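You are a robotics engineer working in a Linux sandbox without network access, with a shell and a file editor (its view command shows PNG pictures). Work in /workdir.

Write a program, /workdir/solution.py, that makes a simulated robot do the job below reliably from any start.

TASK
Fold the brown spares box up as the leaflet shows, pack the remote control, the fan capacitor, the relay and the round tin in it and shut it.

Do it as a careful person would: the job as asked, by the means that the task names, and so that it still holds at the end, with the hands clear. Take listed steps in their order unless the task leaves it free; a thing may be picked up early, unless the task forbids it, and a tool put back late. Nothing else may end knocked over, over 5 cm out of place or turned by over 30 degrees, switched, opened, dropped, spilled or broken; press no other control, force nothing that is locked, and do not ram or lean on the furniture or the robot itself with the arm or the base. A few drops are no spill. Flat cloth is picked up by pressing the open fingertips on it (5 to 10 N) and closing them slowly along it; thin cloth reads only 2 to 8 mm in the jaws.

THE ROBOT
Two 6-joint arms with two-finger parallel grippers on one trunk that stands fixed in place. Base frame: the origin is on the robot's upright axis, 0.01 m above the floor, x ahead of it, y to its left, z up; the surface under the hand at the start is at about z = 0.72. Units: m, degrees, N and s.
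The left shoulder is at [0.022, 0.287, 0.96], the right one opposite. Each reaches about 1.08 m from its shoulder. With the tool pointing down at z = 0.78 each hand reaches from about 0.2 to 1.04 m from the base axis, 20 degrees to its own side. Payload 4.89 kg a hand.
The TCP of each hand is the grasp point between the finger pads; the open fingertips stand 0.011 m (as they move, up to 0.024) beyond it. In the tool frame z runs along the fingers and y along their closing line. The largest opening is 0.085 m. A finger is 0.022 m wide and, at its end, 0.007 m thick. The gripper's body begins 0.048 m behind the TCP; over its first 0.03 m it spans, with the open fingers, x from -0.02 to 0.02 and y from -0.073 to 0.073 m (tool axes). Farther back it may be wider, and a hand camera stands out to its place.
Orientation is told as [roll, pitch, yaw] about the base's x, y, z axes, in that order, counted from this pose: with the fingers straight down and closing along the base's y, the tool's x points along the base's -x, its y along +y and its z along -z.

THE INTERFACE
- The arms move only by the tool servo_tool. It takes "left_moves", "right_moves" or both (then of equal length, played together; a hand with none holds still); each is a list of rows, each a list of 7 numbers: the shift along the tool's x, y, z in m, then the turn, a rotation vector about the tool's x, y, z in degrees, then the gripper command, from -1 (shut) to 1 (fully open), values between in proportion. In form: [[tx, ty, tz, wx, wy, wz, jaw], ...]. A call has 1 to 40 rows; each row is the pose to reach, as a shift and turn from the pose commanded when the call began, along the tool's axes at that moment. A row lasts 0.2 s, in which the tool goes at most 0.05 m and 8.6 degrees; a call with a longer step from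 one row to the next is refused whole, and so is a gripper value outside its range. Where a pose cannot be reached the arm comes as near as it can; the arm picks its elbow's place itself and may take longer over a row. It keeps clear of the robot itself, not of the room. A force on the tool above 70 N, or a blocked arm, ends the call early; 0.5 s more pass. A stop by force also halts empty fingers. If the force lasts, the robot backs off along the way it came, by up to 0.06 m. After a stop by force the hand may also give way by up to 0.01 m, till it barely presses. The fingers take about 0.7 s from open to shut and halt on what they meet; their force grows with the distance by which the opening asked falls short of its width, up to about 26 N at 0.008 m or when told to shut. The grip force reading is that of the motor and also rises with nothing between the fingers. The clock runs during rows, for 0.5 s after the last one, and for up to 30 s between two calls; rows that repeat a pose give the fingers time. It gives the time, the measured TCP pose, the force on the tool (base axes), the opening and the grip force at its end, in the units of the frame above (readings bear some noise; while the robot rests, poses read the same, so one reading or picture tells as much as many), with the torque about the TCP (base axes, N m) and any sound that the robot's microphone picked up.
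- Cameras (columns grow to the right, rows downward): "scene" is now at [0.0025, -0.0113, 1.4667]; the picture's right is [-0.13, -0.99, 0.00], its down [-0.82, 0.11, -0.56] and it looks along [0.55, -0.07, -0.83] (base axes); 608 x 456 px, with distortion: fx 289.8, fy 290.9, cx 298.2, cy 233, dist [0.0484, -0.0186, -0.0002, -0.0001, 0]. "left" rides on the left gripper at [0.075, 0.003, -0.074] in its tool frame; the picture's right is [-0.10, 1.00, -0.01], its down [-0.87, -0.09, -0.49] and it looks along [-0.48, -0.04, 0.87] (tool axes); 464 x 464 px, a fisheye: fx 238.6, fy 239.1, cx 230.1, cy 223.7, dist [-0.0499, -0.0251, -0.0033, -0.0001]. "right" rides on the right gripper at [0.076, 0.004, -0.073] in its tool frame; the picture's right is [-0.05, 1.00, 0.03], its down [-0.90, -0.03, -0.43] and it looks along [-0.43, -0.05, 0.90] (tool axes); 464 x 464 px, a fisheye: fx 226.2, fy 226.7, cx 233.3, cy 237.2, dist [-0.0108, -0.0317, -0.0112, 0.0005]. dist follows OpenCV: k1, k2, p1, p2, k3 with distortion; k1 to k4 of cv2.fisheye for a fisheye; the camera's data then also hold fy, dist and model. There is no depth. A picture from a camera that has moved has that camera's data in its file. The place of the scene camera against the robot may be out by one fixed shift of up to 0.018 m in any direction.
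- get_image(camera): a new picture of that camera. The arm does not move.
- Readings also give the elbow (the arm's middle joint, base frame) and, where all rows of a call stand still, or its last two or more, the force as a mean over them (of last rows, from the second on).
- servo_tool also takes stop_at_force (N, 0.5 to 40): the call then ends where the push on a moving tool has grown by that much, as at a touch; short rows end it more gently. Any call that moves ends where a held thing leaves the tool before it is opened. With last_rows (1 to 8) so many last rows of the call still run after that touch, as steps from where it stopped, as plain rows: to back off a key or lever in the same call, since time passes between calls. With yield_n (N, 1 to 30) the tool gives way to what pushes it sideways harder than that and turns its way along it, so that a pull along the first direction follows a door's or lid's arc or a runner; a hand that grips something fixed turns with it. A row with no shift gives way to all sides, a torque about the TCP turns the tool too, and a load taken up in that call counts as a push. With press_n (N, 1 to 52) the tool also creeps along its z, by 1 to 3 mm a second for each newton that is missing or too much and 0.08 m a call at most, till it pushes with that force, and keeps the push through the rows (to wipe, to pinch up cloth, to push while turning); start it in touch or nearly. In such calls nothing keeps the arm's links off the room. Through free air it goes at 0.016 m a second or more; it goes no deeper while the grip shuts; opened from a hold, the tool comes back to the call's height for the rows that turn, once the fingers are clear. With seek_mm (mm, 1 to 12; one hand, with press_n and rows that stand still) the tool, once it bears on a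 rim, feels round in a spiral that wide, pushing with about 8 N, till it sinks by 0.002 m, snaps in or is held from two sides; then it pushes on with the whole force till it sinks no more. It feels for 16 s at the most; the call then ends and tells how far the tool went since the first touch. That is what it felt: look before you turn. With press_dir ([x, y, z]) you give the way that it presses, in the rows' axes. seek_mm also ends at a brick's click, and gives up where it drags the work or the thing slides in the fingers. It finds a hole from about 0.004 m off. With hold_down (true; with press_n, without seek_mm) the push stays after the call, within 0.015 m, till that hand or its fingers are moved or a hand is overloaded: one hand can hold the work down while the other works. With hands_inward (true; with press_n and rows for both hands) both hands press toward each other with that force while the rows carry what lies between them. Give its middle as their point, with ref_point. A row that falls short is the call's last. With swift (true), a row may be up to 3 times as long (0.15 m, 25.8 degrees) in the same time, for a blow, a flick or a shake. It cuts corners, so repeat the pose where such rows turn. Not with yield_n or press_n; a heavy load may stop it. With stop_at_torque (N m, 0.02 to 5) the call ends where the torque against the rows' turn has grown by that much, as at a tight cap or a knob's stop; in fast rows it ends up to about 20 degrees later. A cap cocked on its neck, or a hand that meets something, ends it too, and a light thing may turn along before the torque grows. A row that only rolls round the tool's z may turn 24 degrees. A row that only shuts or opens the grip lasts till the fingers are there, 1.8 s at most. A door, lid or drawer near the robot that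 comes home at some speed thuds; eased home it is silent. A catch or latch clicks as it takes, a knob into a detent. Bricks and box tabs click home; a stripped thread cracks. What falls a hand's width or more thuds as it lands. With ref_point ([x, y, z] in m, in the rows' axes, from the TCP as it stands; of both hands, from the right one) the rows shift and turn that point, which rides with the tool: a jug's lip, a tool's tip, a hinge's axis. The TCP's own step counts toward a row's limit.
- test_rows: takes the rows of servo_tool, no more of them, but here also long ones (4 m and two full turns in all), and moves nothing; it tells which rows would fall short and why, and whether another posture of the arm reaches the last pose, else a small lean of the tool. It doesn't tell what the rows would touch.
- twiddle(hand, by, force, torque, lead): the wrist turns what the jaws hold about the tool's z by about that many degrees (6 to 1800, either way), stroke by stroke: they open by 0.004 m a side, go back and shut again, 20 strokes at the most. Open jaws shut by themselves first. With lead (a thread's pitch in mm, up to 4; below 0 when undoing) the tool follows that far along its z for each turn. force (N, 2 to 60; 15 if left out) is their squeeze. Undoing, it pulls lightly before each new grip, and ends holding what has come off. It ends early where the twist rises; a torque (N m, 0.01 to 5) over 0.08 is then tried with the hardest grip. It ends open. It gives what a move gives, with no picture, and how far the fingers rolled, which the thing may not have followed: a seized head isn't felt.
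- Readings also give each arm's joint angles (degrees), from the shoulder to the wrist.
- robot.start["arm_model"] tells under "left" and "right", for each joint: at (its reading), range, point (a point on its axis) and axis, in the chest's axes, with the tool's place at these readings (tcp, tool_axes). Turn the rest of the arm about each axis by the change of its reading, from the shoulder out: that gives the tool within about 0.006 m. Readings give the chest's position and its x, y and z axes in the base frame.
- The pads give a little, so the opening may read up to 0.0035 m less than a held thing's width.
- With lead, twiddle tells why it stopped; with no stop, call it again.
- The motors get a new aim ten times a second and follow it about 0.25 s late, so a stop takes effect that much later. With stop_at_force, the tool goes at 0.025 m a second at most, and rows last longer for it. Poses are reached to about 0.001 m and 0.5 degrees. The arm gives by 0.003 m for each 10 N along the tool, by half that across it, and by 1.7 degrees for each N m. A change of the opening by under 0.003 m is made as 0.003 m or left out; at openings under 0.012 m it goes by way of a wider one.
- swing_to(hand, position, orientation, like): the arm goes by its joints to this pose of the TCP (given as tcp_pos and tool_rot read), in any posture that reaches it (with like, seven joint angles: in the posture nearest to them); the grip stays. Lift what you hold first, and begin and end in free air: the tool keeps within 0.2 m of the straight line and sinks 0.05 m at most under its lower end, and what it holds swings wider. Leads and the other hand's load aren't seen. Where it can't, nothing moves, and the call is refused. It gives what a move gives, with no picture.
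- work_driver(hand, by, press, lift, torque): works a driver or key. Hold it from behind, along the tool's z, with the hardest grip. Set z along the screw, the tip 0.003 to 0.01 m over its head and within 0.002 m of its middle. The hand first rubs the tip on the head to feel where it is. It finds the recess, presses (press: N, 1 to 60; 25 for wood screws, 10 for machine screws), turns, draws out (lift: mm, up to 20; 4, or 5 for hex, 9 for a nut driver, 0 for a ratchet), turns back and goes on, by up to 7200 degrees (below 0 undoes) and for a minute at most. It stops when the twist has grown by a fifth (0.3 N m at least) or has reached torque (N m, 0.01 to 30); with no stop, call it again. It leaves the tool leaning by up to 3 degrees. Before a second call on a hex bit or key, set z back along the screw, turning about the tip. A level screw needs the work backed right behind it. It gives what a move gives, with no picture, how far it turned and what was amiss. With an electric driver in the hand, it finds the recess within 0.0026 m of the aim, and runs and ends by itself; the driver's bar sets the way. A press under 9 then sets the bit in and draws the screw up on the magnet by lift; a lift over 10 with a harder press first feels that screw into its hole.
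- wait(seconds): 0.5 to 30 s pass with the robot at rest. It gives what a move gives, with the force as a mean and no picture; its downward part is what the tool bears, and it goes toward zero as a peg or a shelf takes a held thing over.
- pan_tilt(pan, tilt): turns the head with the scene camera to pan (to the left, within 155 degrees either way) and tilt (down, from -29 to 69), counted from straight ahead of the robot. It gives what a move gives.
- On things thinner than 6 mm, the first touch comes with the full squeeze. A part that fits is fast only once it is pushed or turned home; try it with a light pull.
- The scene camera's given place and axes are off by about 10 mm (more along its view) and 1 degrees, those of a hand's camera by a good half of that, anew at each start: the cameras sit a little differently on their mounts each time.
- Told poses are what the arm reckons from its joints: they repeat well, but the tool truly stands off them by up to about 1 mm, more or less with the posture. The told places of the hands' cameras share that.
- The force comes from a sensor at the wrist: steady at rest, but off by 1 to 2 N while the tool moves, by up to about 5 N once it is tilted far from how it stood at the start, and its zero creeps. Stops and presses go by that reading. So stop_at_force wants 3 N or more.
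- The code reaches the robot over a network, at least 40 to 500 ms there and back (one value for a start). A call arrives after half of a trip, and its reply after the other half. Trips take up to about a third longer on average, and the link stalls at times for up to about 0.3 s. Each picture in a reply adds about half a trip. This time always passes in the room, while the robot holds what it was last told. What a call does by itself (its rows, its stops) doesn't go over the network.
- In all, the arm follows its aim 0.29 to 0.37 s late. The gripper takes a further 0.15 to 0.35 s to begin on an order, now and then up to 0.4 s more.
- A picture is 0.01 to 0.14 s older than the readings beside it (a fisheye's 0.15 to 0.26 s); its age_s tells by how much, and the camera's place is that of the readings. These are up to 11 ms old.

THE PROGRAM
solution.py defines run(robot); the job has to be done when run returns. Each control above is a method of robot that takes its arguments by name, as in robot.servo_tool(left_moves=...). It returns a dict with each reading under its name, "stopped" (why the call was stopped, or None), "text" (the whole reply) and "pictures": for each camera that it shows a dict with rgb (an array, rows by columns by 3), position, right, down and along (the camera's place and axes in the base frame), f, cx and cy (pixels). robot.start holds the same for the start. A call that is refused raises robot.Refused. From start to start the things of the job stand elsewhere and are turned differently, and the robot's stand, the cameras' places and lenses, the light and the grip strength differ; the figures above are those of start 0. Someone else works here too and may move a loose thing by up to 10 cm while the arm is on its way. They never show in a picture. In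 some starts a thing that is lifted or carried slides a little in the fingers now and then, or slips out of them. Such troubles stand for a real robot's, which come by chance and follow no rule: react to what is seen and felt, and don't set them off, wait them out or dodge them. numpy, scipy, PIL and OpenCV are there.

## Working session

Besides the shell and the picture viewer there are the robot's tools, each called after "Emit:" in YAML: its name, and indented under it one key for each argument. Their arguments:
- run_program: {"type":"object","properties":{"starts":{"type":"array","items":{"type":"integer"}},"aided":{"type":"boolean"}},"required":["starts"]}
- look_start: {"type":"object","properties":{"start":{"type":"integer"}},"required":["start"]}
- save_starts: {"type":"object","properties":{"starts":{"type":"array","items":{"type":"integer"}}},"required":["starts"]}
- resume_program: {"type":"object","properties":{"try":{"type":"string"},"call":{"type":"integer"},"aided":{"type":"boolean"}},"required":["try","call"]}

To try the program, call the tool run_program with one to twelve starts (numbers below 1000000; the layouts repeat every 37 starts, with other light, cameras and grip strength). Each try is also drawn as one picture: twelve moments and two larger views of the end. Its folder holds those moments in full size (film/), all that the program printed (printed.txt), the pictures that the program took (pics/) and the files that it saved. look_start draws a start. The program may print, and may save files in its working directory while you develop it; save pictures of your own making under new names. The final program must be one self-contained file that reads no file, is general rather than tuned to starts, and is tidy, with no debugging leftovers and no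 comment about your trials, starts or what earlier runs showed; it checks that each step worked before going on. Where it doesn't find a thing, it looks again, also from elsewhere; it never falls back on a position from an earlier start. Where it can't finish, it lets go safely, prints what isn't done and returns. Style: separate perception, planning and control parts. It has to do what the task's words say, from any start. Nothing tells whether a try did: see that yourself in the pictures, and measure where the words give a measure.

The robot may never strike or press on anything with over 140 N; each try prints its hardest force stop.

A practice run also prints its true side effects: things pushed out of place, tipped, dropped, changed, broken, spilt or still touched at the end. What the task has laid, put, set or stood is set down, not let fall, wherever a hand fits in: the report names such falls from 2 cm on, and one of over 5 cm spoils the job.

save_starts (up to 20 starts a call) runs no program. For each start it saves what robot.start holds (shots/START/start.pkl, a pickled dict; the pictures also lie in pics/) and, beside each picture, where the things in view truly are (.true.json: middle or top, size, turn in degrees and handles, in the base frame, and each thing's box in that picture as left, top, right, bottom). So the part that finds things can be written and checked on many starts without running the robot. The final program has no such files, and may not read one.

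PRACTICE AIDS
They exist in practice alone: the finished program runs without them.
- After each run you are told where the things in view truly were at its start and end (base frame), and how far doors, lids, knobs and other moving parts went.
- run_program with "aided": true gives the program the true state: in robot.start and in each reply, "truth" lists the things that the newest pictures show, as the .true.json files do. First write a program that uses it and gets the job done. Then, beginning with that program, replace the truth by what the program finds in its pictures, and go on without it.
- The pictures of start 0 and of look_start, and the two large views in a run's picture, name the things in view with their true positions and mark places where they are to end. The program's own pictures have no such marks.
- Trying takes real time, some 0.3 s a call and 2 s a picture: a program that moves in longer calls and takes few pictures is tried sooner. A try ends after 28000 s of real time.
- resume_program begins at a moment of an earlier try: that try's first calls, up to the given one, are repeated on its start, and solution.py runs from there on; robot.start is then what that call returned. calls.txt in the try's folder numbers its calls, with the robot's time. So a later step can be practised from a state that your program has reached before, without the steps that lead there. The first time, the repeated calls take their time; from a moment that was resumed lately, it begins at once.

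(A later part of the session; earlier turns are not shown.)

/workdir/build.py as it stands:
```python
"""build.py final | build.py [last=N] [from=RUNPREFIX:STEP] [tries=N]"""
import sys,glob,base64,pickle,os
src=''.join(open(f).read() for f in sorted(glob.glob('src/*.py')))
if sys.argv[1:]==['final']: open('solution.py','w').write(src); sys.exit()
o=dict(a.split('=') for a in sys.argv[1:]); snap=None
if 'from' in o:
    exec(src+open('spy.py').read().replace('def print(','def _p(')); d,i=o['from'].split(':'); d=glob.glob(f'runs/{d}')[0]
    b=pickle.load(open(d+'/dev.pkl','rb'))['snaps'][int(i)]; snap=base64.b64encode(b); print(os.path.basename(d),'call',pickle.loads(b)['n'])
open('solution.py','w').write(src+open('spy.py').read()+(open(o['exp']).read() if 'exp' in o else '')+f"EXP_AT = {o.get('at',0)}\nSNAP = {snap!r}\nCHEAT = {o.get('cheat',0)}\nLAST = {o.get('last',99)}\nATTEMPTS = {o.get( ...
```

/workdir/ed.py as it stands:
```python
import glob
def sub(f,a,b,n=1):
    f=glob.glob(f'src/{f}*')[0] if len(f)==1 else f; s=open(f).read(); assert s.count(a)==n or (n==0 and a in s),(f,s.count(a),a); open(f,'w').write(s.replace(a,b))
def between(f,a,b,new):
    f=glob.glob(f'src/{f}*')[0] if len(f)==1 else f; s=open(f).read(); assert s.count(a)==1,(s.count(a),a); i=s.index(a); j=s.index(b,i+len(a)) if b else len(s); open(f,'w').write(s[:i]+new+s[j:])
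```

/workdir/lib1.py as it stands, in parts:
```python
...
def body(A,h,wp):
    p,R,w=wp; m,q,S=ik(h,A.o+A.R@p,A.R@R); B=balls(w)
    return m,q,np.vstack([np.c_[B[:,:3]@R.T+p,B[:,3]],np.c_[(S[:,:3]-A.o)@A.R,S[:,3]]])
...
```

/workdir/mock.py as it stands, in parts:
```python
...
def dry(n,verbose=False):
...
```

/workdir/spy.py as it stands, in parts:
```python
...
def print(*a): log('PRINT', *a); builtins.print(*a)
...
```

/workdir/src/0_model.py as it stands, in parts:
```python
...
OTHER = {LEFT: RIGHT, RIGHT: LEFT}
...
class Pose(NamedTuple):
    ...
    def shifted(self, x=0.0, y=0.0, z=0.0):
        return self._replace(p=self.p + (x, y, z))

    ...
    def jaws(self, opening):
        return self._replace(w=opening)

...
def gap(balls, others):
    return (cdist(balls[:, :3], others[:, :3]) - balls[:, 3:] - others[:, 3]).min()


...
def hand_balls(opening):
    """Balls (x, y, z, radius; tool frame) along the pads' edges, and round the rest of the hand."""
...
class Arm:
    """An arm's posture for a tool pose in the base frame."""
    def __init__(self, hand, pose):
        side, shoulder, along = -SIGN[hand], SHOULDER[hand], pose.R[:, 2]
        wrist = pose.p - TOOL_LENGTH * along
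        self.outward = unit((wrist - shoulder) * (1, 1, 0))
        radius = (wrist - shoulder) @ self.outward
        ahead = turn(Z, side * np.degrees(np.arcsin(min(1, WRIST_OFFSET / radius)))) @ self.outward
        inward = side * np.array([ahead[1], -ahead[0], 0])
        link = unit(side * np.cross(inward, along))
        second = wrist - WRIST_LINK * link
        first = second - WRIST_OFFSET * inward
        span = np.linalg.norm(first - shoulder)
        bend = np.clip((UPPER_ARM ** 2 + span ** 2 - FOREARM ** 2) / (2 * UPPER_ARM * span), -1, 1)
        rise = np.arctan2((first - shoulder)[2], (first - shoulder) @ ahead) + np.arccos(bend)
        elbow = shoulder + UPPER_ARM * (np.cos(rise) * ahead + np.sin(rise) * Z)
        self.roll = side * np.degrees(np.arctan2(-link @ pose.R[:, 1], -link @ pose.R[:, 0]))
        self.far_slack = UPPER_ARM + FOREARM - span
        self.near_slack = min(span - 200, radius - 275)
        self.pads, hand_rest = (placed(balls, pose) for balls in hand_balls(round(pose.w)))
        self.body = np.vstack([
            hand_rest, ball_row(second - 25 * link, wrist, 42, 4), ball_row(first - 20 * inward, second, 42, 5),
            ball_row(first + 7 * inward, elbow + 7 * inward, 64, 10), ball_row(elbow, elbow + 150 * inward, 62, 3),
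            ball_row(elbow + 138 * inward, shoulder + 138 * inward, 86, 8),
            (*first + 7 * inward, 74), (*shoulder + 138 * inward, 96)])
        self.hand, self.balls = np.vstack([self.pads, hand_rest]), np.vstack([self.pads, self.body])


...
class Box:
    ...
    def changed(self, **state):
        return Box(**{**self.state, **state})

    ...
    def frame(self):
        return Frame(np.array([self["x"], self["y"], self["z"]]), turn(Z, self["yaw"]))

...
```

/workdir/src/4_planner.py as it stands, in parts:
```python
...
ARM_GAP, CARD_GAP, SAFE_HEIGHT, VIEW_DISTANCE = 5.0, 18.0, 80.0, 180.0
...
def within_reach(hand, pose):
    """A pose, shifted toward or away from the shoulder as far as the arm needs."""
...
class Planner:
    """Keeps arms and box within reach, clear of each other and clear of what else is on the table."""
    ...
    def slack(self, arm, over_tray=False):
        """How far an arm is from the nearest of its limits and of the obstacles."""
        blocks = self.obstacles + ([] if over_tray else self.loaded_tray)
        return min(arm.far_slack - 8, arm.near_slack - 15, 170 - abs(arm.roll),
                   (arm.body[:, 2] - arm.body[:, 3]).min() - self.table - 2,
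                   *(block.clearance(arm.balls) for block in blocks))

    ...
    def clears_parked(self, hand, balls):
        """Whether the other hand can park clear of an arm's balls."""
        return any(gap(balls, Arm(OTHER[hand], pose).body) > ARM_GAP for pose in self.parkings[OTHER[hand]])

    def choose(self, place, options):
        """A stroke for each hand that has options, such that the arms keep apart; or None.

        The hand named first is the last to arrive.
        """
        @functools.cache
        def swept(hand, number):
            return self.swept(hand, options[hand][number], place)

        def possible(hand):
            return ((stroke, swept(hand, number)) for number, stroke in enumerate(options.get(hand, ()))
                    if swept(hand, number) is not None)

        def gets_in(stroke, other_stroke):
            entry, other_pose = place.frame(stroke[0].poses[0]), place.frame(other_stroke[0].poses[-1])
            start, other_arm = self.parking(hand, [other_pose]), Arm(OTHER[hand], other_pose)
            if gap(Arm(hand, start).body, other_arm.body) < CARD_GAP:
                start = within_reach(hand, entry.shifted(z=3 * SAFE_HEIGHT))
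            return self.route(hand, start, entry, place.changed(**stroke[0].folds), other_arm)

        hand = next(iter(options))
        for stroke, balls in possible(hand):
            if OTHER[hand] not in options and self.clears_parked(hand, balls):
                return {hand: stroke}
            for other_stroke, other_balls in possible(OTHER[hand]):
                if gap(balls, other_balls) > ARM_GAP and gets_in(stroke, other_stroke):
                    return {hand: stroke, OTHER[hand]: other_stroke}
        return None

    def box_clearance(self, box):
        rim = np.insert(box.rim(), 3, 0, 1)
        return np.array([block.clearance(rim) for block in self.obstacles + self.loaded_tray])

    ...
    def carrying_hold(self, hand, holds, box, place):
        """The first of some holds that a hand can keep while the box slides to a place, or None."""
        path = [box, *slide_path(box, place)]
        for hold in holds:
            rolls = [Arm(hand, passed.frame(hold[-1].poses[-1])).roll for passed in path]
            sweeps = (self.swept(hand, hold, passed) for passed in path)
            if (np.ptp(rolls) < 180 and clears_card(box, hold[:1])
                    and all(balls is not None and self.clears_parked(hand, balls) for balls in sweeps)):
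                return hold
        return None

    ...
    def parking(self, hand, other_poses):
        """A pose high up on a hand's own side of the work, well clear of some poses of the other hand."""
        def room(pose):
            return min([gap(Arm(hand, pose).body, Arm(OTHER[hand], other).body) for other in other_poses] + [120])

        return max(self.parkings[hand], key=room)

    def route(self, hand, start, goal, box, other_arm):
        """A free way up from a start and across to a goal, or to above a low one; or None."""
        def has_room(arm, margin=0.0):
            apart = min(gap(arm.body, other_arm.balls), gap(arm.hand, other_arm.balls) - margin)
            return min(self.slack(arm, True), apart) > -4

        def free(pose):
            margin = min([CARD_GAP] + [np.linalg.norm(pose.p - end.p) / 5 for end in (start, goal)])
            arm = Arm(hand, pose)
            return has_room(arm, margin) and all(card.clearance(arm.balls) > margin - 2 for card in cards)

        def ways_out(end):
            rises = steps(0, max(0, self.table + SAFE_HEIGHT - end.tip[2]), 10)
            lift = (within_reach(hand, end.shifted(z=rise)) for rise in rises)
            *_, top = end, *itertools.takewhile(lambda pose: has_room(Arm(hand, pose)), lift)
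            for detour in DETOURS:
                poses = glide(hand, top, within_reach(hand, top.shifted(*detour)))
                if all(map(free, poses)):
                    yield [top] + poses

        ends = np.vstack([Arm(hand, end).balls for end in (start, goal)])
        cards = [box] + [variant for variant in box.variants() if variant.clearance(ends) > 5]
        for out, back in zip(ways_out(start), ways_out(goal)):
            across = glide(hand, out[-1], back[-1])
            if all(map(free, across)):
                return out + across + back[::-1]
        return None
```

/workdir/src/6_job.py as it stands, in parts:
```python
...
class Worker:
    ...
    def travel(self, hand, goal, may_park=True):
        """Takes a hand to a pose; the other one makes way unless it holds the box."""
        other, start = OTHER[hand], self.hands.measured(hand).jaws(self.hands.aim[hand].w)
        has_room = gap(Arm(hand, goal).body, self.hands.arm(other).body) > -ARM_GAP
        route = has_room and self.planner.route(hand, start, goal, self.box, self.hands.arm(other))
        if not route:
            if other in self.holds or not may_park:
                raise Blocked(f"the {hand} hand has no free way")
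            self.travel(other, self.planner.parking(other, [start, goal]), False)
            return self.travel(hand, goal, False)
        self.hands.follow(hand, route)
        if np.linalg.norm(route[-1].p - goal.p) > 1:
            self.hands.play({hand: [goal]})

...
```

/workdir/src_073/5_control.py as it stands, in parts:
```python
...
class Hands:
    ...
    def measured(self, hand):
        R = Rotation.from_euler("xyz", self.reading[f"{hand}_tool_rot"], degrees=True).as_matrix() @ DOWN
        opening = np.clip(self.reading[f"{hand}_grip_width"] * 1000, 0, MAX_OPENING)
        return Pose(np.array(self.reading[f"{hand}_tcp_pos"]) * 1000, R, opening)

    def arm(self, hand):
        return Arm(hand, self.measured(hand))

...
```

```bash
cd /workdir && python3 - <<'E'
from ed import *
sub('0','(*shoulder + 138 * inward, 96)','(*shoulder + 138 * inward, 108)')
E
timeout 570 python3 mock.py 18 7 11 1 22 33 4 20 | cut -c1-420
```

```text
18: [1 retry right hand has no free way slide(0,-20,0) retry right hand has no free way slide(0,-20,0) FAIL right hand has no free way] T=43 calls=22 cpu=6
7: [3 slide(0,0,-15)] [4 slide(0,0,15)] [5 slide(-0,-60,30)] [6 slide(20,-60,30)] [8 slide(40,-60,30)] [13 l:con:6] [14 l:cap:5] [15 l:rel:6] [16 l:tin:6] T=1009 calls=444 cpu=37
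11: [2 slide(0,0,-30)] [4 slide(0,0,-15)] [5 slide(0,0,15)] [6 slide(0,0,30)] [8 slide(20,0,15)] [10 slide(20,-20,15)] [11 slide(20,0,15) slide(20,20,15) gap-4] [12 slide(20,0,15)] [13 l:con:6] [14 l:cap:6] [15 l:rel:6] [16 l:tin:6] T=1193 calls=533 cpu=39
1: [2 slide(20,0,0)] [5 slide(0,0,-15)] [10 slide(0,0,0)] [13 l:con:6] [14 l:cap:6] [15 l:rel:6] [16 l:tin:6] [17 slide(0,0,15)] T=961 calls=424 cpu=28
22: [4 slide(0,0,15)] [5 slide(0,0,30) slide(0,0,15)] [6 slide(0,-20,15)] [8 slide(0,-20,0)] [10 slide(-20,-40,0)] [12 slide(-20,-40,15)] [13 l:con:6] [14 l:cap:6] [15 slide(0,-20,15) l:rel:6] [16 l:tin:6] T=1115 calls=497 cpu=34
33: [5 slide(0,0,30)] [10 slide(0,0,0)] [13 l:con:6] [14 l:cap:6] [15 l:rel:6] [16 l:tin:6] [17 slide(0,0,15)] T=918 calls=402 cpu=31
4: [1 slide(-20,0,0)] [3 slide(-20,0,-15)] [10 slide(-20,-20,30)] [12 slide(-20,-20,15)] [13 l:con:6] [14 l:cap:6] [15 l:rel:6] [16 l:tin:6] [17 slide(-40,-20,15)] T=998 calls=432 cpu=35
20: [10 slide(0,-20,0)] [13 l:con:6] [14 l:cap:6] [15 l:rel:4] [16 l:tin:6] [17 slide(0,-20,15)] T=929 calls=399 cpu=37
```

```bash
cd /workdir && cat > t2.py <<'E'
from mock import *
import mock
n=len(hand_balls(0)[1]); names=[f'hand{i}' for i in range(n)]+[f'w2_{i}' for i in range(4)]+[f'w1_{i}' for i in range(5)]+[f'fore{i}' for i in range(10)]+['elb']*3+[f'up{i}' for i in range(8)]+['F','S']
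def g(a,L):
    d=cdist(a.body[:,:3],L.body[:,:3])-a.body[:,3:]-L.body[:,3]; i,j=np.unravel_index(d.argmin(),d.shape); return names[i],names[j],round(d[i,j])
r0=Planner.route
def route(self,hand,start,goal,box,other):
    r=r0(self,hand,start,goal,box,other)
    if not r and sys._getframe(1).f_code.co_name=='travel':
        builtins.print('NO',hand,[ (k,p.p.round(),g(Arm(hand,p),other),round(self.slack(Arm(hand,p),True)),round(Arm(hand,p).roll)) for k,p in (('s',start),('g',goal),('g+30',goal.shifted(z=30)),('g+70',goal.shifted(z=70)))])
    return r
Planner.route=route
dry(int(sys.argv[1]))
E
python3 t2.py 18 | cut -c1-420
```

```text
NO right [('s', array([251., 220., 905.]), ('hand55', 'S', 33), 63, 107), ('g', array([351., 408., 764.]), ('hand51', 'S', 18), 23, 147), ('g+30', array([351., 408., 794.]), ('hand50', 'S', 7), 23, 147), ('g+70', array([351., 408., 834.]), ('hand49', 'S', -2), 23, 147)]
NO right [('s', array([251., 220., 905.]), ('hand55', 'S', 33), 63, 107), ('g', array([351., 408., 764.]), ('hand51', 'S', 18), 23, 147), ('g+30', array([351., 408., 794.]), ('hand50', 'S', 7), 23, 147), ('g+70', array([351., 408., 834.]), ('hand49', 'S', -2), 23, 147)]
NO right [('s', array([251., 220., 905.]), ('hand55', 'S', 33), 63, 107), ('g', array([351., 408., 764.]), ('hand51', 'S', 18), 23, 147), ('g+30', array([351., 408., 794.]), ('hand50', 'S', 7), 23, 147), ('g+70', array([351., 408., 834.]), ('hand49', 'S', -2), 23, 147)]
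NO right [('s', array([251., 220., 905.]), ('hand55', 'S', 33), 63, 107), ('g', array([351., 408., 764.]), ('hand51', 'S', 18), 23, 147), ('g+30', array([351., 408., 794.]), ('hand50', 'S', 7), 23, 147), ('g+70', array([351., 408., 834.]), ('hand49', 'S', -2), 23, 147)]
NO right [('s', array([251., 220., 905.]), ('hand55', 'S', 33), 63, 107), ('g', array([351., 408., 764.]), ('hand51', 'S', 18), 23, 147), ('g+30', array([351., 408., 794.]), ('hand50', 'S', 7), 23, 147), ('g+70', array([351., 408., 834.]), ('hand49', 'S', -2), 23, 147)]
NO right [('s', array([251., 220., 905.]), ('hand55', 'S', 33), 63, 107), ('g', array([351., 408., 764.]), ('hand51', 'S', 18), 23, 147), ('g+30', array([351., 408., 794.]), ('hand50', 'S', 7), 23, 147), ('g+70', array([351., 408., 834.]), ('hand49', 'S', -2), 23, 147)]
18: [1 retry right hand has no free way slide(0,-20,0) retry right hand has no free way slide(0,-20,0) FAIL right hand has no free way] T=43 calls=22 cpu=6
```

```bash
cd /workdir && python3 - <<'E'
from ed import *
between('4','''    def choose(self, place, options):''','''    def box_clearance''','''    def gets_in(self, hand, stroke, place, other_pose=None):
        """Whether a hand has a way to the start of a stroke while the other one is at a pose, or else parked."""
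        entry = place.frame(stroke[0].poses[0])
        other_pose = other_pose or self.parking(OTHER[hand], [entry])
        start = self.stopover(hand, entry, other_pose)
        return bool(self.leg(hand, start, entry, place.changed(**stroke[0].folds), Arm(OTHER[hand], other_pose)))

    def choose(self, place, options):
        """A stroke for each hand that has options, such that the arms keep apart; or None.

        The hand named first is the last to arrive.
        """
        @functools.cache
        def swept(hand, number):
            return self.swept(hand, options[hand][number], place)

        @functools.cache
        def gets_in_first(hand, number):
            return self.gets_in(hand, options[hand][number], place)

        def possible(hand):
            return (item for item in enumerate(options.get(hand, ())) if swept(hand, item[0]) is not None)

        hand = next(iter(options))
        other = OTHER[hand]
        for i, stroke in possible(hand):
            if other not in options and self.clears_parked(hand, swept(hand, i)) and gets_in_first(hand, i):
                return {hand: stroke}
            for k, other_stroke in possible(other):
                if (gap(swept(hand, i), swept(other, k)) > ARM_GAP and gets_in_first(other, k)
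                        and self.gets_in(hand, stroke, place, place.frame(other_stroke[0].poses[-1]))):
                    return {hand: stroke, other: other_stroke}
        return None

''')
sub('4','''                    and all(balls is not None and self.clears_parked(hand, balls) for balls in sweeps)):''',
'''                    and all(balls is not None and self.clears_parked(hand, balls) for balls in sweeps)
                    and self.gets_in(hand, hold, box)):''')
sub('4','''    def route(self, hand, start, goal, box, other_arm):
''','''    def stopover(self, hand, goal, other_pose):
        """A pose in the open from which a hand can make for a goal."""
        pose = self.parking(hand, [other_pose]).jaws(goal.w)
        crowded = gap(Arm(hand, pose).body, Arm(OTHER[hand], other_pose).body) < CARD_GAP
        return within_reach(hand, goal.shifted(z=3 * SAFE_HEIGHT)) if crowded else pose

    def route(self, hand, start, goal, box, other_pose):
        """A free way to a goal, with a stopover if need be; or None."""
        for stations in ([start, goal], [start, self.stopover(hand, goal, other_pose), goal]):
            legs = [self.leg(hand, *ends, box, Arm(OTHER[hand], other_pose)) for ends in zip(stations, stations[1:])]
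            if all(legs):
                return sum(legs, [])
        return None

    def leg(self, hand, start, goal, box, other_arm):
''')
sub('6','self.planner.route(hand, start, goal, self.box, self.hands.arm(other))','self.planner.route(hand, start, goal, self.box, self.hands.measured(other))')
E
timeout 570 python3 mock.py 18 7 11 1 22 33 4 20 | cut -c1-420
```

```text
7: [3 slide(0,0,-15)] [4 slide(0,0,15)] [5 slide(-0,-60,30)] [6 slide(20,-60,30) 9s] [8 slide(40,-60,30)] [13 l:con:6] [14 l:cap:5] [15 l:rel:6] [16 l:tin:6] T=1009 calls=444 cpu=51
18: [1 gap-1] [2 slide(40,20,-15) gap-1 24s] [4 slide(40,40,30) 20s] [6 slide(40,20,30)] [10 slide(20,0,0)] [12 slide(20,0,30)] [13 l:con:6] [14 l:cap:6] [15 slide(40,0,60) r:rel:6] [16 l:tin:6] [17 slide(40,0,30)] T=1141 calls=494 cpu=83
11: [2 slide(0,0,-30)] [4 slide(0,0,-15)] [5 slide(0,0,15)] [6 slide(0,0,30)] [8 slide(20,0,15)] [10 slide(20,-20,15)] [11 slide(20,0,15) slide(20,20,15) gap-4] [12 slide(20,0,15)] [13 l:con:6] [14 l:cap:6] [15 l:rel:6] [16 l:tin:6] T=1193 calls=533 cpu=39
1: [2 slide(20,0,0)] [5 slide(0,0,-15)] [10 slide(0,0,0)] [13 l:con:6] [14 l:cap:6] [15 l:rel:6] [16 l:tin:6] [17 slide(0,0,15)] T=961 calls=424 cpu=33
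22: [4 slide(0,0,15)] [5 slide(0,0,30) slide(0,0,15)] [6 slide(0,-20,15)] [8 slide(0,-20,0)] [10 slide(-20,-40,0)] [12 slide(-20,-40,15)] [13 l:con:6] [14 l:cap:6] [15 slide(0,-20,15) l:rel:6] [16 l:tin:6] T=1115 calls=497 cpu=43
33: [5 slide(0,0,30)] [10 slide(0,0,0)] [13 l:con:6] [14 l:cap:6] [15 l:rel:6] [16 l:tin:6] [17 slide(0,0,15)] T=918 calls=402 cpu=29
4: [1 slide(-20,0,0)] [3 slide(-20,0,-15)] [10 slide(-20,-20,30)] [12 slide(-20,-20,15)] [13 l:con:6] [14 l:cap:6] [15 l:rel:6] [16 l:tin:6] [17 slide(-40,-20,15)] T=998 calls=432 cpu=39
20: [10 slide(0,-20,0)] [13 l:con:6] [14 l:cap:6] [15 l:rel:4] [16 l:tin:6] [17 slide(0,-20,15)] T=929 calls=399 cpu=36
```

```bash
cd /workdir && grep -c 'def stopover' src/4_planner.py && (for s in 1 2 3; do SEED=$s python3 mock.py 18 7 11 22 1 33; done > mock2.out 2>&1; SEED=4 python3 mock.py >> mock2.out 2>&1; echo done >> mock2.out); grep -c . mock2.out; grep 'FAIL\|retry\|Trace\|Error' mock2.out | cut -c1-500
```

```text
1
Still running in the background as job /tmp/bash_jobs.1000/09d7a832c0c9 (pid 17474).
```

```bash
cd /workdir && cat /tmp/bash_jobs.1000/09d7a832c0c9/stdout; grep '^18:' mock2.out | cut -c1-400; grep -o 'cpu=[0-9]*' mock2.out | sort -t= -k2 -n | tail -3
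```

```text
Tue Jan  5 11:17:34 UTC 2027
1
56
7: [3 slide(-0,-20,0)] [4 slide(20,-20,0) retry right hand has no free way slide(20,0,0) gap-4] [5 slide(20,-80,15)] [6 slide(-0,-80,15)] [13 l:con:6] [14 l:cap:5] [15 slide(-0,-60,15) l:rel:6] [16 l:tin:6] T=1034 calls=454 cpu=38
18: [1 gap-1] [2 slide(40,20,-15) gap-1 38s] [4 slide(40,20,30) retry right hand has no free way slide(40,0,30) gap-4 22s] [5 slide(20,0,15)] [10 slide(20,0,0)] [12 slide(20,0,15)] [13 l:con:6] [14 slide(20,20,15) l:cap:6] [15 slide(80,0,15) r:rel:6] [16 l:tin:6] [17 slide(40,-20,15)] T=1144 calls=501 cpu=102
18: [1 gap-1] [2 slide(40,20,-15) gap-1 28s] [4 slide(20,20,45) gap-2 9s] [8 slide(20,20,30)] [10 slide(20,20,45) slide(20,20,45)] [11 slide(20,20,30)] [13 l:con:6] [14 l:cap:6] [15 slide(40,20,60) r:rel:6] [16 l:tin:6] [17 slide(40,20,45)] T=1126 calls=493 cpu=71
18: [1 gap-1] [2 slide(40,20,-15) gap-1 38s] [4 slide(40,20,30) retry right hand has no free way slide(40,0,30) gap-4 22s] [5 slide(20,0,15)] [10 slide(20,0,0)] [12 slide(20,0,15)] [13 l:con:6] [14 slide(20,20,15) l:cap:6] [15 slide(80,0,15) r:rel:6] [16 l:tin:6] [17 slide(40,-20,15)] T=1144 calls=501 cpu=102
18: [1 gap-1] [2 slide(20,0,-30) gap-1 24s] [3 slide(20,0,-15)] [4 slide(60,0,15) gap-3 19s] [5 slide(60,0,0)] [10 slide(40,0,0)] [12 slide(60,-20,0)] [13 l:con:6] [14 r:cap:6] [15 slide(80,-20,15) r:rel:6] [16 l:tin:6] [17 slide(40,-20,15)] T=1074 calls=478 cpu=75
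18: [1 gap-1] [2 slide(40,20,-15) gap-1 18s] [4 slide(40,20,30) gap-4] [5 slide(40,20,0)] [10 slide(20,0,0)] [12 slide(20,-20,15)] [13 l:con:6] [14 r:cap:6] [15 slide(80,-20,15) r:rel:6] [16 l:tin:6] [17 slide(40,-20,15)] T=1058 calls=466 cpu=60
cpu=71
cpu=75
cpu=102
```

```bash
cd /workdir && cp -r src src_076 && python3 build.py final && awk 'length>120' solution.py | wc -l; python3 -m pyflakes solution.py 2>&1 | head; python3 -c "import solution; print('ok')"; wc solution.py; grep -n 'open(\|truth\|#' solution.py | grep -v '====' | head
```

```text
0
python3.13: No module named pyflakes
ok
 1938 11119 95144 solution.py
33:# Models: frames, the robot and the box
376:# Perception
789:# Planning: strokes, as lists of moves of one hand in the box frame
1114:# Planning: where the box has to stand, which strokes fit, and the ways between them
1394:# Control
1509:# The job
```

Emit:
run_program:
  starts: [230,231,232,233,234,235,236,237,238,239,240,241]
  aided: false

```text
start 230: the program ran to its end; ended at 1090 s after 521 calls; force stops 0; side effects: none; picture: runs/076_start230/film.png
truly, at the start (base frame, m): brown spares box middle [0.759, 0.044, 0.736], turned -50.0 degrees; remote control middle [0.494, -0.225, 0.748], turned 145.0 degrees; brown spares box inside top [0.76, 0.046, 0.738], turned -50.0 degrees; fan capacitor middle [0.509, -0.102, 0.749], turned -102.0 degrees; relay middle [0.456, -0.136, 0.75], turned 129.0 degrees; round tin middle [0.423, -0.183, 0.749], turned 55.0 degrees; brown spares box left side middle [0.681, 0.139, 0.736], turned to 0.0 degrees (shut 90.0, open 0.0); brown spares box left back ear middle [0.756, 0.201, 0.736], turned to 0.0 degrees (shut 90.0, open 0.0); brown spares box left front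 ear middle [0.606, 0.077, 0.736], turned to -0.0 degrees (shut 90.0, open 0.0); brown spares box left lid wing middle [0.837, 0.255, 0.736], turned to 0.0 degrees (shut 90.0, open 0.0); brown spares box back wall middle [0.835, 0.107, 0.736], turned to -0.0 degrees (shut 90.0, open 0.0); brown spares box front wall middle [0.683, -0.018, 0.736], turned to -0.0 degrees (shut 90.0, open 0.0); brown spares box lid middle [0.906, 0.167, 0.736], turned to 0.0 degrees (shut 90.0, open 0.0); brown spares box wall top middle [0.661, -0.037, 0.736], turned to -0.0 degrees (shut 90.0, open 0.0); brown spares box inner wall middle [0.638, -0.056, 0.736], turned to -0.0 degrees (shut 90.0, open 0.0); blue picking tray middle [0.483, -0.171, 0.741], turned -50.0 degrees
truly, at the end (base frame, m): brown spares box middle [0.76, 0.038, 0.736], turned 9.0 degrees; remote control middle [0.751, 0.071, 0.747], turned 98.0 degrees; brown spares box inside top [0.759, 0.039, 0.738], turned 9.0 degrees; fan capacitor middle [0.765, 0.014, 0.748], turned -171.0 degrees; relay middle [0.696, 0.003, 0.749], turned 99.0 degrees; round tin middle [0.824, 0.023, 0.748], turned 64.0 degrees; blue picking tray middle [0.483, -0.171, 0.741], turned -50.0 degrees; brown spares box right back ear middle [0.815, 0.116, 0.763], turned to 89.5 degrees (shut 90.0, open 0.0); brown spares box left side middle [0.664, 0.022, 0.763], turned to 89.4 degrees (shut 90.0, open 0.0); brown spares box left lid wing middle [0.67, 0.027, 0.769], turned to 94.3 degrees (shut 90.0, open 0.0); brown spares box back wall middle [0.748, 0.109, 0.763], turned to 87.7 degrees (shut 90.0, open 0.0); brown spares box right lid wing middle [0.848, 0.056, 0.769], turned to 93.9 degrees (shut 90.0, open 0.0); brown spares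 box right side middle [0.855, 0.053, 0.763], turned to 89.4 degrees (shut 90.0, open 0.0); brown spares box lid middle [0.758, 0.045, 0.789], turned to 92.9 degrees (shut 90.0, open 0.0); brown spares box left back ear middle [0.682, 0.094, 0.763], turned to 89.5 degrees (shut 90.0, open 0.0); brown spares box wall top middle [0.771, -0.03, 0.79], turned to 82.4 degrees (shut 90.0, open 0.0)
truly, parts that move: brown spares box left side turns from 90 (shut) to 0 (open) degrees: 0 at the start, 0 to 145.5 on the way, 89.4 at the end; brown spares box left back ear turns from 90 (shut) to 0 (open) degrees: 0 at the start, -25.7 to 156.4 on the way, 89.5 at the end; brown spares box left front ear turns from 90 (shut) to 0 (open) degrees: -0 at the start, -25.8 to 147.2 on the way, 89.6 at the end; brown spares box left lid wing turns from 90 (shut) to 0 (open) degrees: 0 at the start, -0.1 to 160.7 on the way, 94.3 at the end; brown spares box back wall turns from 90 (shut) to 0 (open) degrees: -0 at the start, -1.6 to 90.5 on the way, 87.7 at the end; brown spares box front wall turns from 90 (shut) to 0 (open) degrees: -0 at the start, -0 to 92.9 on the way, 89.5 at the end; brown spares box lid turns from 90 (shut) to 0 (open) degrees: 0 at the start, -1 to 92.9 on the way, 92.9 at the end; brown spares box wall top turns from 90 (shut) to 0 (open) degrees: -0 at the start, -0 to 89.7 on the way, 82.4 at the end
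pack the round tin: the round tin isn't where it was
The box is packed and shut.

start 231: the program ran to its end; ended at 1188 s after 550 calls; force stops 0; side effects: none; picture: runs/076_start231/film.png
truly, at the start (base frame, m): brown spares box middle [0.771, 0.213, 0.728], turned -34.0 degrees; remote control middle [0.549, -0.065, 0.741], turned 124.0 degrees; brown spares box inside top [0.772, 0.214, 0.73], turned -34.0 degrees; fan capacitor middle [0.555, 0.025, 0.741], turned 38.0 degrees; relay middle [0.422, -0.029, 0.742], turned 153.0 degrees; round tin middle [0.501, -0.017, 0.741], turned -132.0 degrees; brown spares box left side middle [0.669, 0.282, 0.728], turned to 0.0 degrees (shut 90.0, open 0.0); brown spares box left back ear middle [0.723, 0.362, 0.728], turned to 0.0 degrees (shut 90.0, open 0.0); brown spares box left front ear middle [0.614, 0.201, 0.728], turned to -0.0 degrees (shut 90.0, open 0.0); brown spares box left lid wing middle [0.786, 0.437, 0.728], turned to 0.0 degrees (shut 90.0, open 0.0); brown spares box back wall middle [0.826, 0.294, 0.728], turned to -0.0 degrees (shut 90.0, open 0.0); brown spares box front wall middle [0.716, 0.131, 0.728], turned to -0.0 degrees (shut 90.0, open 0.0); brown spares box lid middle [0.878, 0.371, 0.728], turned to 0.0 degrees (shut 90.0, open 0.0); brown spares box wall top middle [0.699, 0.106, 0.728], turned to -0.0 degrees (shut 90.0, open 0.0); brown spares box inner wall middle [0.683, 0.082, 0.728], turned to -0.0 degrees (shut 90.0, open 0.0); blue picking tray middle [0.516, -0.022, 0.733], turned -51.0 degrees
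truly, at the end (base frame, m): brown spares box middle [0.755, 0.225, 0.728], turned 10.0 degrees; remote control middle [0.748, 0.26, 0.739], turned 101.0 degrees; brown spares box inside top [0.755, 0.227, 0.73], turned 10.0 degrees; fan capacitor middle [0.762, 0.208, 0.74], turned 10.0 degrees; relay middle [0.699, 0.192, 0.741], turned 100.0 degrees; round tin middle [0.821, 0.214, 0.739], turned -107.0 degrees; blue picking tray middle [0.516, -0.022, 0.733], turned -51.0 degrees; brown spares box right back ear middle [0.809, 0.304, 0.755], turned to 89.6 degrees (shut 90.0, open 0.0); brown spares box left side middle [0.66, 0.208, 0.755], turned to 89.5 degrees (shut 90.0, open 0.0); brown spares box left lid wing middle [0.664, 0.213, 0.76], turned to 90.3 degrees (shut 90.0, open 0.0); brown spares box back wall middle [0.742, 0.296, 0.755], turned to 87.7 degrees (shut 90.0, open 0.0); brown spares box wall top middle [0.767, 0.157, 0.782], turned to 85.4 degrees (shut 90.0, open 0.0); brown spares box right lid wing middle [0.843, 0.245, 0.76], turned to 94.3 degrees (shut 90.0, open 0.0); brown spares box right side middle [0.85, 0.242, 0.755], turned to 89.5 degrees (shut 90.0, open 0.0); brown spares box front wall middle [0.768, 0.154, 0.755], turned to 89.5 degrees (shut 90.0, open 0.0); brown spares box inner wall middle [0.767, 0.161, 0.756], turned to 93.8 degrees (shut 90.0, open 0.0)
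truly, parts that move: brown spares box left side turns from 90 (shut) to 0 (open) degrees: 0 at the start, 0 to 144.8 on the way, 89.5 at the end; brown spares box left back ear turns from 90 (shut) to 0 (open) degrees: 0 at the start, -24 to 159 on the way, 89.6 at the end; brown spares box left front ear turns from 90 (shut) to 0 (open) degrees: -0 at the start, -24 to 145.3 on the way, 89.6 at the end; brown spares box left lid wing turns from 90 (shut) to 0 (open) degrees: 0 at the start, -0.3 to 154.1 on the way, 90.3 at the end; brown spares box back wall turns from 90 (shut) to 0 (open) degrees: -0 at the start, -1.6 to 90.5 on the way, 87.7 at the end; brown spares box front wall turns from 90 (shut) to 0 (open) degrees: -0 at the start, -0 to 93.3 on the way, 89.5 at the end; brown spares box lid turns from 90 (shut) to 0 (open) degrees: 0 at the start, -1 to 93.8 on the way, 93.8 at the end; brown spares box wall top turns from 90 (shut) to 0 (open) degrees: -0 at the start, -0.3 to 90 on the way, 85.4 at the end
pack the relay: the relay isn't where it was
pack the round tin: the round tin isn't where it was
The box is packed and shut.

start 232: the program ran to its end; ended at 1145 s after 504 calls; force stops 0; side effects: none; picture: runs/076_start232/film.png
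truly, at the start (base frame, m): brown spares box middle [0.705, 0.037, 0.729], turned -46.0 degrees; remote control middle [0.513, -0.233, 0.741], turned -57.0 degrees; brown spares box inside top [0.707, 0.038, 0.731], turned -46.0 degrees; fan capacitor middle [0.626, -0.259, 0.743], turned -143.0 degrees; relay middle [0.568, -0.319, 0.744], turned 34.0 degrees; round tin middle [0.499, -0.351, 0.741], turned -143.0 degrees; brown spares box left back ear middle [0.691, 0.194, 0.729], turned to 0.0 degrees (shut 90.0, open 0.0); brown spares box left side middle [0.62, 0.126, 0.729], turned to 0.0 degrees (shut 90.0, open 0.0); brown spares box back wall middle [0.776, 0.105, 0.729], turned to -0.0 degrees (shut 90.0, open 0.0); brown spares box left lid wing middle [0.769, 0.252, 0.729], turned to 0.0 degrees (shut 90.0, open 0.0); brown spares box left front ear middle [0.55, 0.059, 0.729], turned to -0.0 degrees (shut 90.0, open 0.0); blue picking tray middle [0.546, -0.274, 0.734], turned 115.0 degrees; brown spares box lid middle [0.844, 0.169, 0.729], turned to 0.0 degrees (shut 90.0, open 0.0); brown spares box front wall middle [0.634, -0.031, 0.729], turned to -0.0 degrees (shut 90.0, open 0.0); brown spares box wall top middle [0.612, -0.051, 0.729], turned to -0.0 degrees (shut 90.0, open 0.0); brown spares box right back ear middle [0.861, 0.015, 0.729], turned to 0.0 degrees (shut 90.0, open 0.0)
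truly, at the end (base frame, m): brown spares box middle [0.692, 0.051, 0.729], turned -2.0 degrees; remote control middle [0.692, 0.086, 0.74], turned -92.0 degrees; brown spares box inside top [0.692, 0.052, 0.731], turned -2.0 degrees; fan capacitor middle [0.694, 0.022, 0.741], turned 178.0 degrees; relay middle [0.631, 0.029, 0.742], turned 88.0 degrees; round tin middle [0.753, 0.026, 0.74], turned -116.0 degrees; blue picking tray middle [0.546, -0.274, 0.734], turned 115.0 degrees; brown spares box right back ear middle [0.761, 0.117, 0.756], turned to 89.5 degrees (shut 90.0, open 0.0); brown spares box left side middle [0.595, 0.054, 0.756], turned to 89.3 degrees (shut 90.0, open 0.0); brown spares box left lid wing middle [0.602, 0.058, 0.762], turned to 95.1 degrees (shut 90.0, open 0.0); brown spares box back wall middle [0.694, 0.123, 0.756], turned to 87.6 degrees (shut 90.0, open 0.0); brown spares box wall top middle [0.689, -0.018, 0.783], turned to 83.5 degrees (shut 90.0, open 0.0); brown spares box right lid wing middle [0.782, 0.052, 0.762], turned to 94.2 degrees (shut 90.0, open 0.0); brown spares box right side middle [0.788, 0.047, 0.756], turned to 89.3 degrees (shut 90.0, open 0.0); brown spares box front wall middle [0.689, -0.021, 0.756], turned to 89.5 degrees (shut 90.0, open 0.0); brown spares box inner wall middle [0.689, -0.014, 0.757], turned to 95.7 degrees (shut 90.0, open 0.0)
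truly, parts that move: brown spares box left back ear turns from 90 (shut) to 0 (open) degrees: 0 at the start, -25.4 to 157.5 on the way, 89.5 at the end; brown spares box left side turns from 90 (shut) to 0 (open) degrees: 0 at the start, 0 to 145.3 on the way, 89.3 at the end; brown spares box back wall turns from 90 (shut) to 0 (open) degrees: -0 at the start, -1.6 to 90.5 on the way, 87.6 at the end; brown spares box left lid wing turns from 90 (shut) to 0 (open) degrees: 0 at the start, 0 to 162.1 on the way, 95.1 at the end; brown spares box left front ear turns from 90 (shut) to 0 (open) degrees: -0 at the start, -25.4 to 144 on the way, 89.6 at the end; brown spares box lid turns from 90 (shut) to 0 (open) degrees: 0 at the start, -1.8 to 92.7 on the way, 92.7 at the end; brown spares box front wall turns from 90 (shut) to 0 (open) degrees: -0 at the start, -0 to 92.8 on the way, 89.5 at the end; brown spares box wall top turns from 90 (shut) to 0 (open) degrees: -0 at the start, -0.7 to 89.9 on the way, 83.5 at the end
pack the round tin: the round tin isn't where it was
The box is packed and shut.

start 233: the program ran to its end; ended at 1201 s after 589 calls; force stops 0; side effects: none; picture: runs/076_start233/film.png
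truly, at the start (base frame, m): brown spares box middle [0.444, 0.523, 0.735], turned 15.0 degrees; remote control middle [0.447, 0.033, 0.747], turned 129.0 degrees; brown spares box inside top [0.444, 0.524, 0.737], turned 15.0 degrees; fan capacitor middle [0.459, 0.177, 0.748], turned -68.0 degrees; relay middle [0.399, 0.119, 0.749], turned 44.0 degrees; round tin middle [0.34, 0.107, 0.746], turned 94.0 degrees; blue picking tray middle [0.425, 0.091, 0.739], turned -54.0 degrees; brown spares box left side middle [0.325, 0.49, 0.735], turned to 0.0 degrees (shut 90.0, open 0.0); brown spares box left back ear middle [0.3, 0.584, 0.735], turned to 0.0 degrees (shut 90.0, open 0.0); brown spares box back wall middle [0.418, 0.617, 0.735], turned to -0.0 degrees (shut 90.0, open 0.0); brown spares box left front ear middle [0.351, 0.396, 0.735], turned to -0.0 degrees (shut 90.0, open 0.0); brown spares box left lid wing middle [0.285, 0.681, 0.735], turned to 0.0 degrees (shut 90.0, open 0.0); brown spares box front wall middle [0.47, 0.428, 0.735], turned to -0.0 degrees (shut 90.0, open 0.0); brown spares box lid middle [0.394, 0.707, 0.735], turned to 0.0 degrees (shut 90.0, open 0.0); brown spares box wall top middle [0.478, 0.399, 0.735], turned to -0.0 degrees (shut 90.0, open 0.0); brown spares box right side middle [0.563, 0.555, 0.735], turned to 0.0 degrees (shut 90.0, open 0.0)
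truly, at the end (base frame, m): brown spares box middle [0.449, 0.504, 0.735], turned 31.0 degrees; remote control middle [0.43, 0.538, 0.746], turned -60.0 degrees; brown spares box inside top [0.448, 0.506, 0.737], turned 31.0 degrees; fan capacitor middle [0.462, 0.49, 0.747], turned 31.0 degrees; relay middle [0.407, 0.453, 0.749], turned 121.0 degrees; round tin middle [0.512, 0.516, 0.746], turned 169.0 degrees; blue picking tray middle [0.425, 0.091, 0.739], turned -54.0 degrees; brown spares box wall top middle [0.483, 0.445, 0.789], turned to 84.9 degrees (shut 90.0, open 0.0); brown spares box front wall middle [0.485, 0.442, 0.762], turned to 89.5 degrees (shut 90.0, open 0.0); brown spares box inner wall middle [0.481, 0.448, 0.763], turned to 94.3 degrees (shut 90.0, open 0.0); brown spares box lid flap middle [0.479, 0.452, 0.766], turned to 87.4 degrees (shut 90.0, open 0.0); brown spares box left lid wing middle [0.367, 0.461, 0.768], turned to 89.8 degrees (shut 90.0, open 0.0); brown spares box left side middle [0.365, 0.455, 0.762], turned to 89.3 degrees (shut 90.0, open 0.0); brown spares box back wall middle [0.412, 0.567, 0.762], turned to 87.6 degrees (shut 90.0, open 0.0); brown spares box right back ear middle [0.472, 0.597, 0.762], turned to 89.5 degrees (shut 90.0, open 0.0); brown spares box left back ear middle [0.356, 0.529, 0.762], turned to 89.5 degrees (shut 90.0, open 0.0)
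truly, parts that move: brown spares box left side turns from 90 (shut) to 0 (open) degrees: 0 at the start, 0 to 144.8 on the way, 89.3 at the end; brown spares box left back ear turns from 90 (shut) to 0 (open) degrees: 0 at the start, -24.1 to 154.7 on the way, 89.5 at the end; brown spares box back wall turns from 90 (shut) to 0 (open) degrees: -0 at the start, -1.4 to 90.5 on the way, 87.6 at the end; brown spares box left front ear turns from 90 (shut) to 0 (open) degrees: -0 at the start, -24.1 to 146.3 on the way, 89.6 at the end; brown spares box left lid wing turns from 90 (shut) to 0 (open) degrees: 0 at the start, 0 to 153.3 on the way, 89.8 at the end; brown spares box front wall turns from 90 (shut) to 0 (open) degrees: -0 at the start, -0 to 91.2 on the way, 89.5 at the end; brown spares box lid turns from 90 (shut) to 0 (open) degrees: 0 at the start, -1.3 to 92.3 on the way, 92.3 at the end; brown spares box wall top turns from 90 (shut) to 0 (open) degrees: -0 at the start, -0 to 90 on the way, 84.9 at the end
The box is packed and shut.

start 234: the program ran to its end; ended at 1089 s after 494 calls; force stops 0; side effects: none; picture: runs/076_start234/film.png
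truly, at the start (base frame, m): brown spares box middle [0.796, 0.081, 0.725], turned -22.0 degrees; remote control middle [0.456, -0.124, 0.736], turned -32.0 degrees; brown spares box inside top [0.797, 0.082, 0.726], turned -22.0 degrees; fan capacitor middle [0.517, -0.21, 0.737], turned 73.0 degrees; relay middle [0.53, -0.12, 0.738], turned 41.0 degrees; round tin middle [0.553, -0.061, 0.736], turned -111.0 degrees; brown spares box left back ear middle [0.719, 0.217, 0.725], turned to 0.0 degrees (shut 90.0, open 0.0); brown spares box left lid wing middle [0.765, 0.303, 0.725], turned to 0.0 degrees (shut 90.0, open 0.0); brown spares box left side middle [0.682, 0.127, 0.725], turned to 0.0 degrees (shut 90.0, open 0.0); brown spares box back wall middle [0.833, 0.172, 0.725], turned to -0.0 degrees (shut 90.0, open 0.0); brown spares box lid middle [0.868, 0.258, 0.725], turned to 0.0 degrees (shut 90.0, open 0.0); blue picking tray middle [0.513, -0.129, 0.729], turned 160.0 degrees; brown spares box left front ear middle [0.646, 0.036, 0.725], turned to -0.0 degrees (shut 90.0, open 0.0); brown spares box lid flap middle [0.901, 0.34, 0.725], turned to 0.0 degrees (shut 90.0, open 0.0); brown spares box front wall middle [0.759, -0.01, 0.725], turned to -0.0 degrees (shut 90.0, open 0.0); brown spares box wall top middle [0.748, -0.038, 0.725], turned to -0.0 degrees (shut 90.0, open 0.0)
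truly, at the end (base frame, m): brown spares box middle [0.784, 0.107, 0.725], turned -7.0 degrees; remote control middle [0.787, 0.143, 0.735], turned -96.0 degrees; brown spares box inside top [0.784, 0.109, 0.726], turned -7.0 degrees; fan capacitor middle [0.785, 0.089, 0.736], turned -7.0 degrees; relay middle [0.72, 0.092, 0.737], turned 83.0 degrees; round tin middle [0.844, 0.078, 0.735], turned -120.0 degrees; blue picking tray middle [0.513, -0.128, 0.729], turned 160.0 degrees; brown spares box back wall middle [0.792, 0.179, 0.752], turned to 87.7 degrees (shut 90.0, open 0.0); brown spares box right back ear middle [0.859, 0.167, 0.752], turned to 89.5 degrees (shut 90.0, open 0.0); brown spares box left back ear middle [0.725, 0.183, 0.752], turned to 89.5 degrees (shut 90.0, open 0.0); brown spares box wall top middle [0.776, 0.039, 0.778], turned to 83.3 degrees (shut 90.0, open 0.0); brown spares box front wall middle [0.776, 0.035, 0.752], turned to 89.5 degrees (shut 90.0, open 0.0); brown spares box lid middle [0.785, 0.114, 0.777], turned to 93.4 degrees (shut 90.0, open 0.0); brown spares box inner wall middle [0.776, 0.043, 0.753], turned to 95.9 degrees (shut 90.0, open 0.0); brown spares box lid flap middle [0.777, 0.047, 0.753], turned to 86.4 degrees (shut 90.0, open 0.0); brown spares box right lid wing middle [0.873, 0.101, 0.757], turned to 96.6 degrees (shut 90.0, open 0.0)
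truly, parts that move: brown spares box left back ear turns from 90 (shut) to 0 (open) degrees: 0 at the start, -23.9 to 155.1 on the way, 89.5 at the end; brown spares box left lid wing turns from 90 (shut) to 0 (open) degrees: 0 at the start, 0 to 157.9 on the way, 93 at the end; brown spares box left side turns from 90 (shut) to 0 (open) degrees: 0 at the start, 0 to 144.8 on the way, 89.1 at the end; brown spares box back wall turns from 90 (shut) to 0 (open) degrees: -0 at the start, -1.4 to 90.5 on the way, 87.7 at the end; brown spares box lid turns from 90 (shut) to 0 (open) degrees: 0 at the start, -1.3 to 93.4 on the way, 93.4 at the end; brown spares box left front ear turns from 90 (shut) to 0 (open) degrees: -0 at the start, -24 to 144.4 on the way, 89.6 at the end; brown spares box lid flap turns from 90 (shut) to 0 (open) degrees: 0 at the start, 0 to 112.2 on the way, 86.4 at the end; brown spares box front wall turns from 90 (shut) to 0 (open) degrees: -0 at the start, -0 to 93 on the way, 89.5 at the end
The box is packed and shut.

start 235: the program ran to its end; ended at 1172 s after 515 calls; force stops 0; side effects: none; picture: runs/076_start235/film.png
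truly, at the start (base frame, m): brown spares box middle [0.783, 0.168, 0.732], turned -46.0 degrees; remote control middle [0.548, -0.114, 0.743], turned 41.0 degrees; brown spares box inside top [0.784, 0.169, 0.734], turned -46.0 degrees; fan capacitor middle [0.471, -0.115, 0.745], turned 27.0 degrees; relay middle [0.518, -0.173, 0.745], turned 171.0 degrees; round tin middle [0.552, -0.218, 0.744], turned 179.0 degrees; blue picking tray middle [0.534, -0.131, 0.737], turned 48.0 degrees; brown spares box left front ear middle [0.627, 0.189, 0.732], turned to -0.0 degrees (shut 90.0, open 0.0); brown spares box left side middle [0.697, 0.257, 0.732], turned to 0.0 degrees (shut 90.0, open 0.0); brown spares box front wall middle [0.712, 0.1, 0.732], turned to -0.0 degrees (shut 90.0, open 0.0); brown spares box left back ear middle [0.768, 0.325, 0.732], turned to 0.0 degrees (shut 90.0, open 0.0); brown spares box wall top middle [0.69, 0.079, 0.732], turned to -0.0 degrees (shut 90.0, open 0.0); brown spares box inner wall middle [0.669, 0.059, 0.732], turned to -0.0 degrees (shut 90.0, open 0.0); brown spares box back wall middle [0.854, 0.236, 0.732], turned to -0.0 degrees (shut 90.0, open 0.0); brown spares box left lid wing middle [0.845, 0.384, 0.732], turned to 0.0 degrees (shut 90.0, open 0.0); brown spares box right front ear middle [0.798, 0.012, 0.732], turned to -0.0 degrees (shut 90.0, open 0.0)
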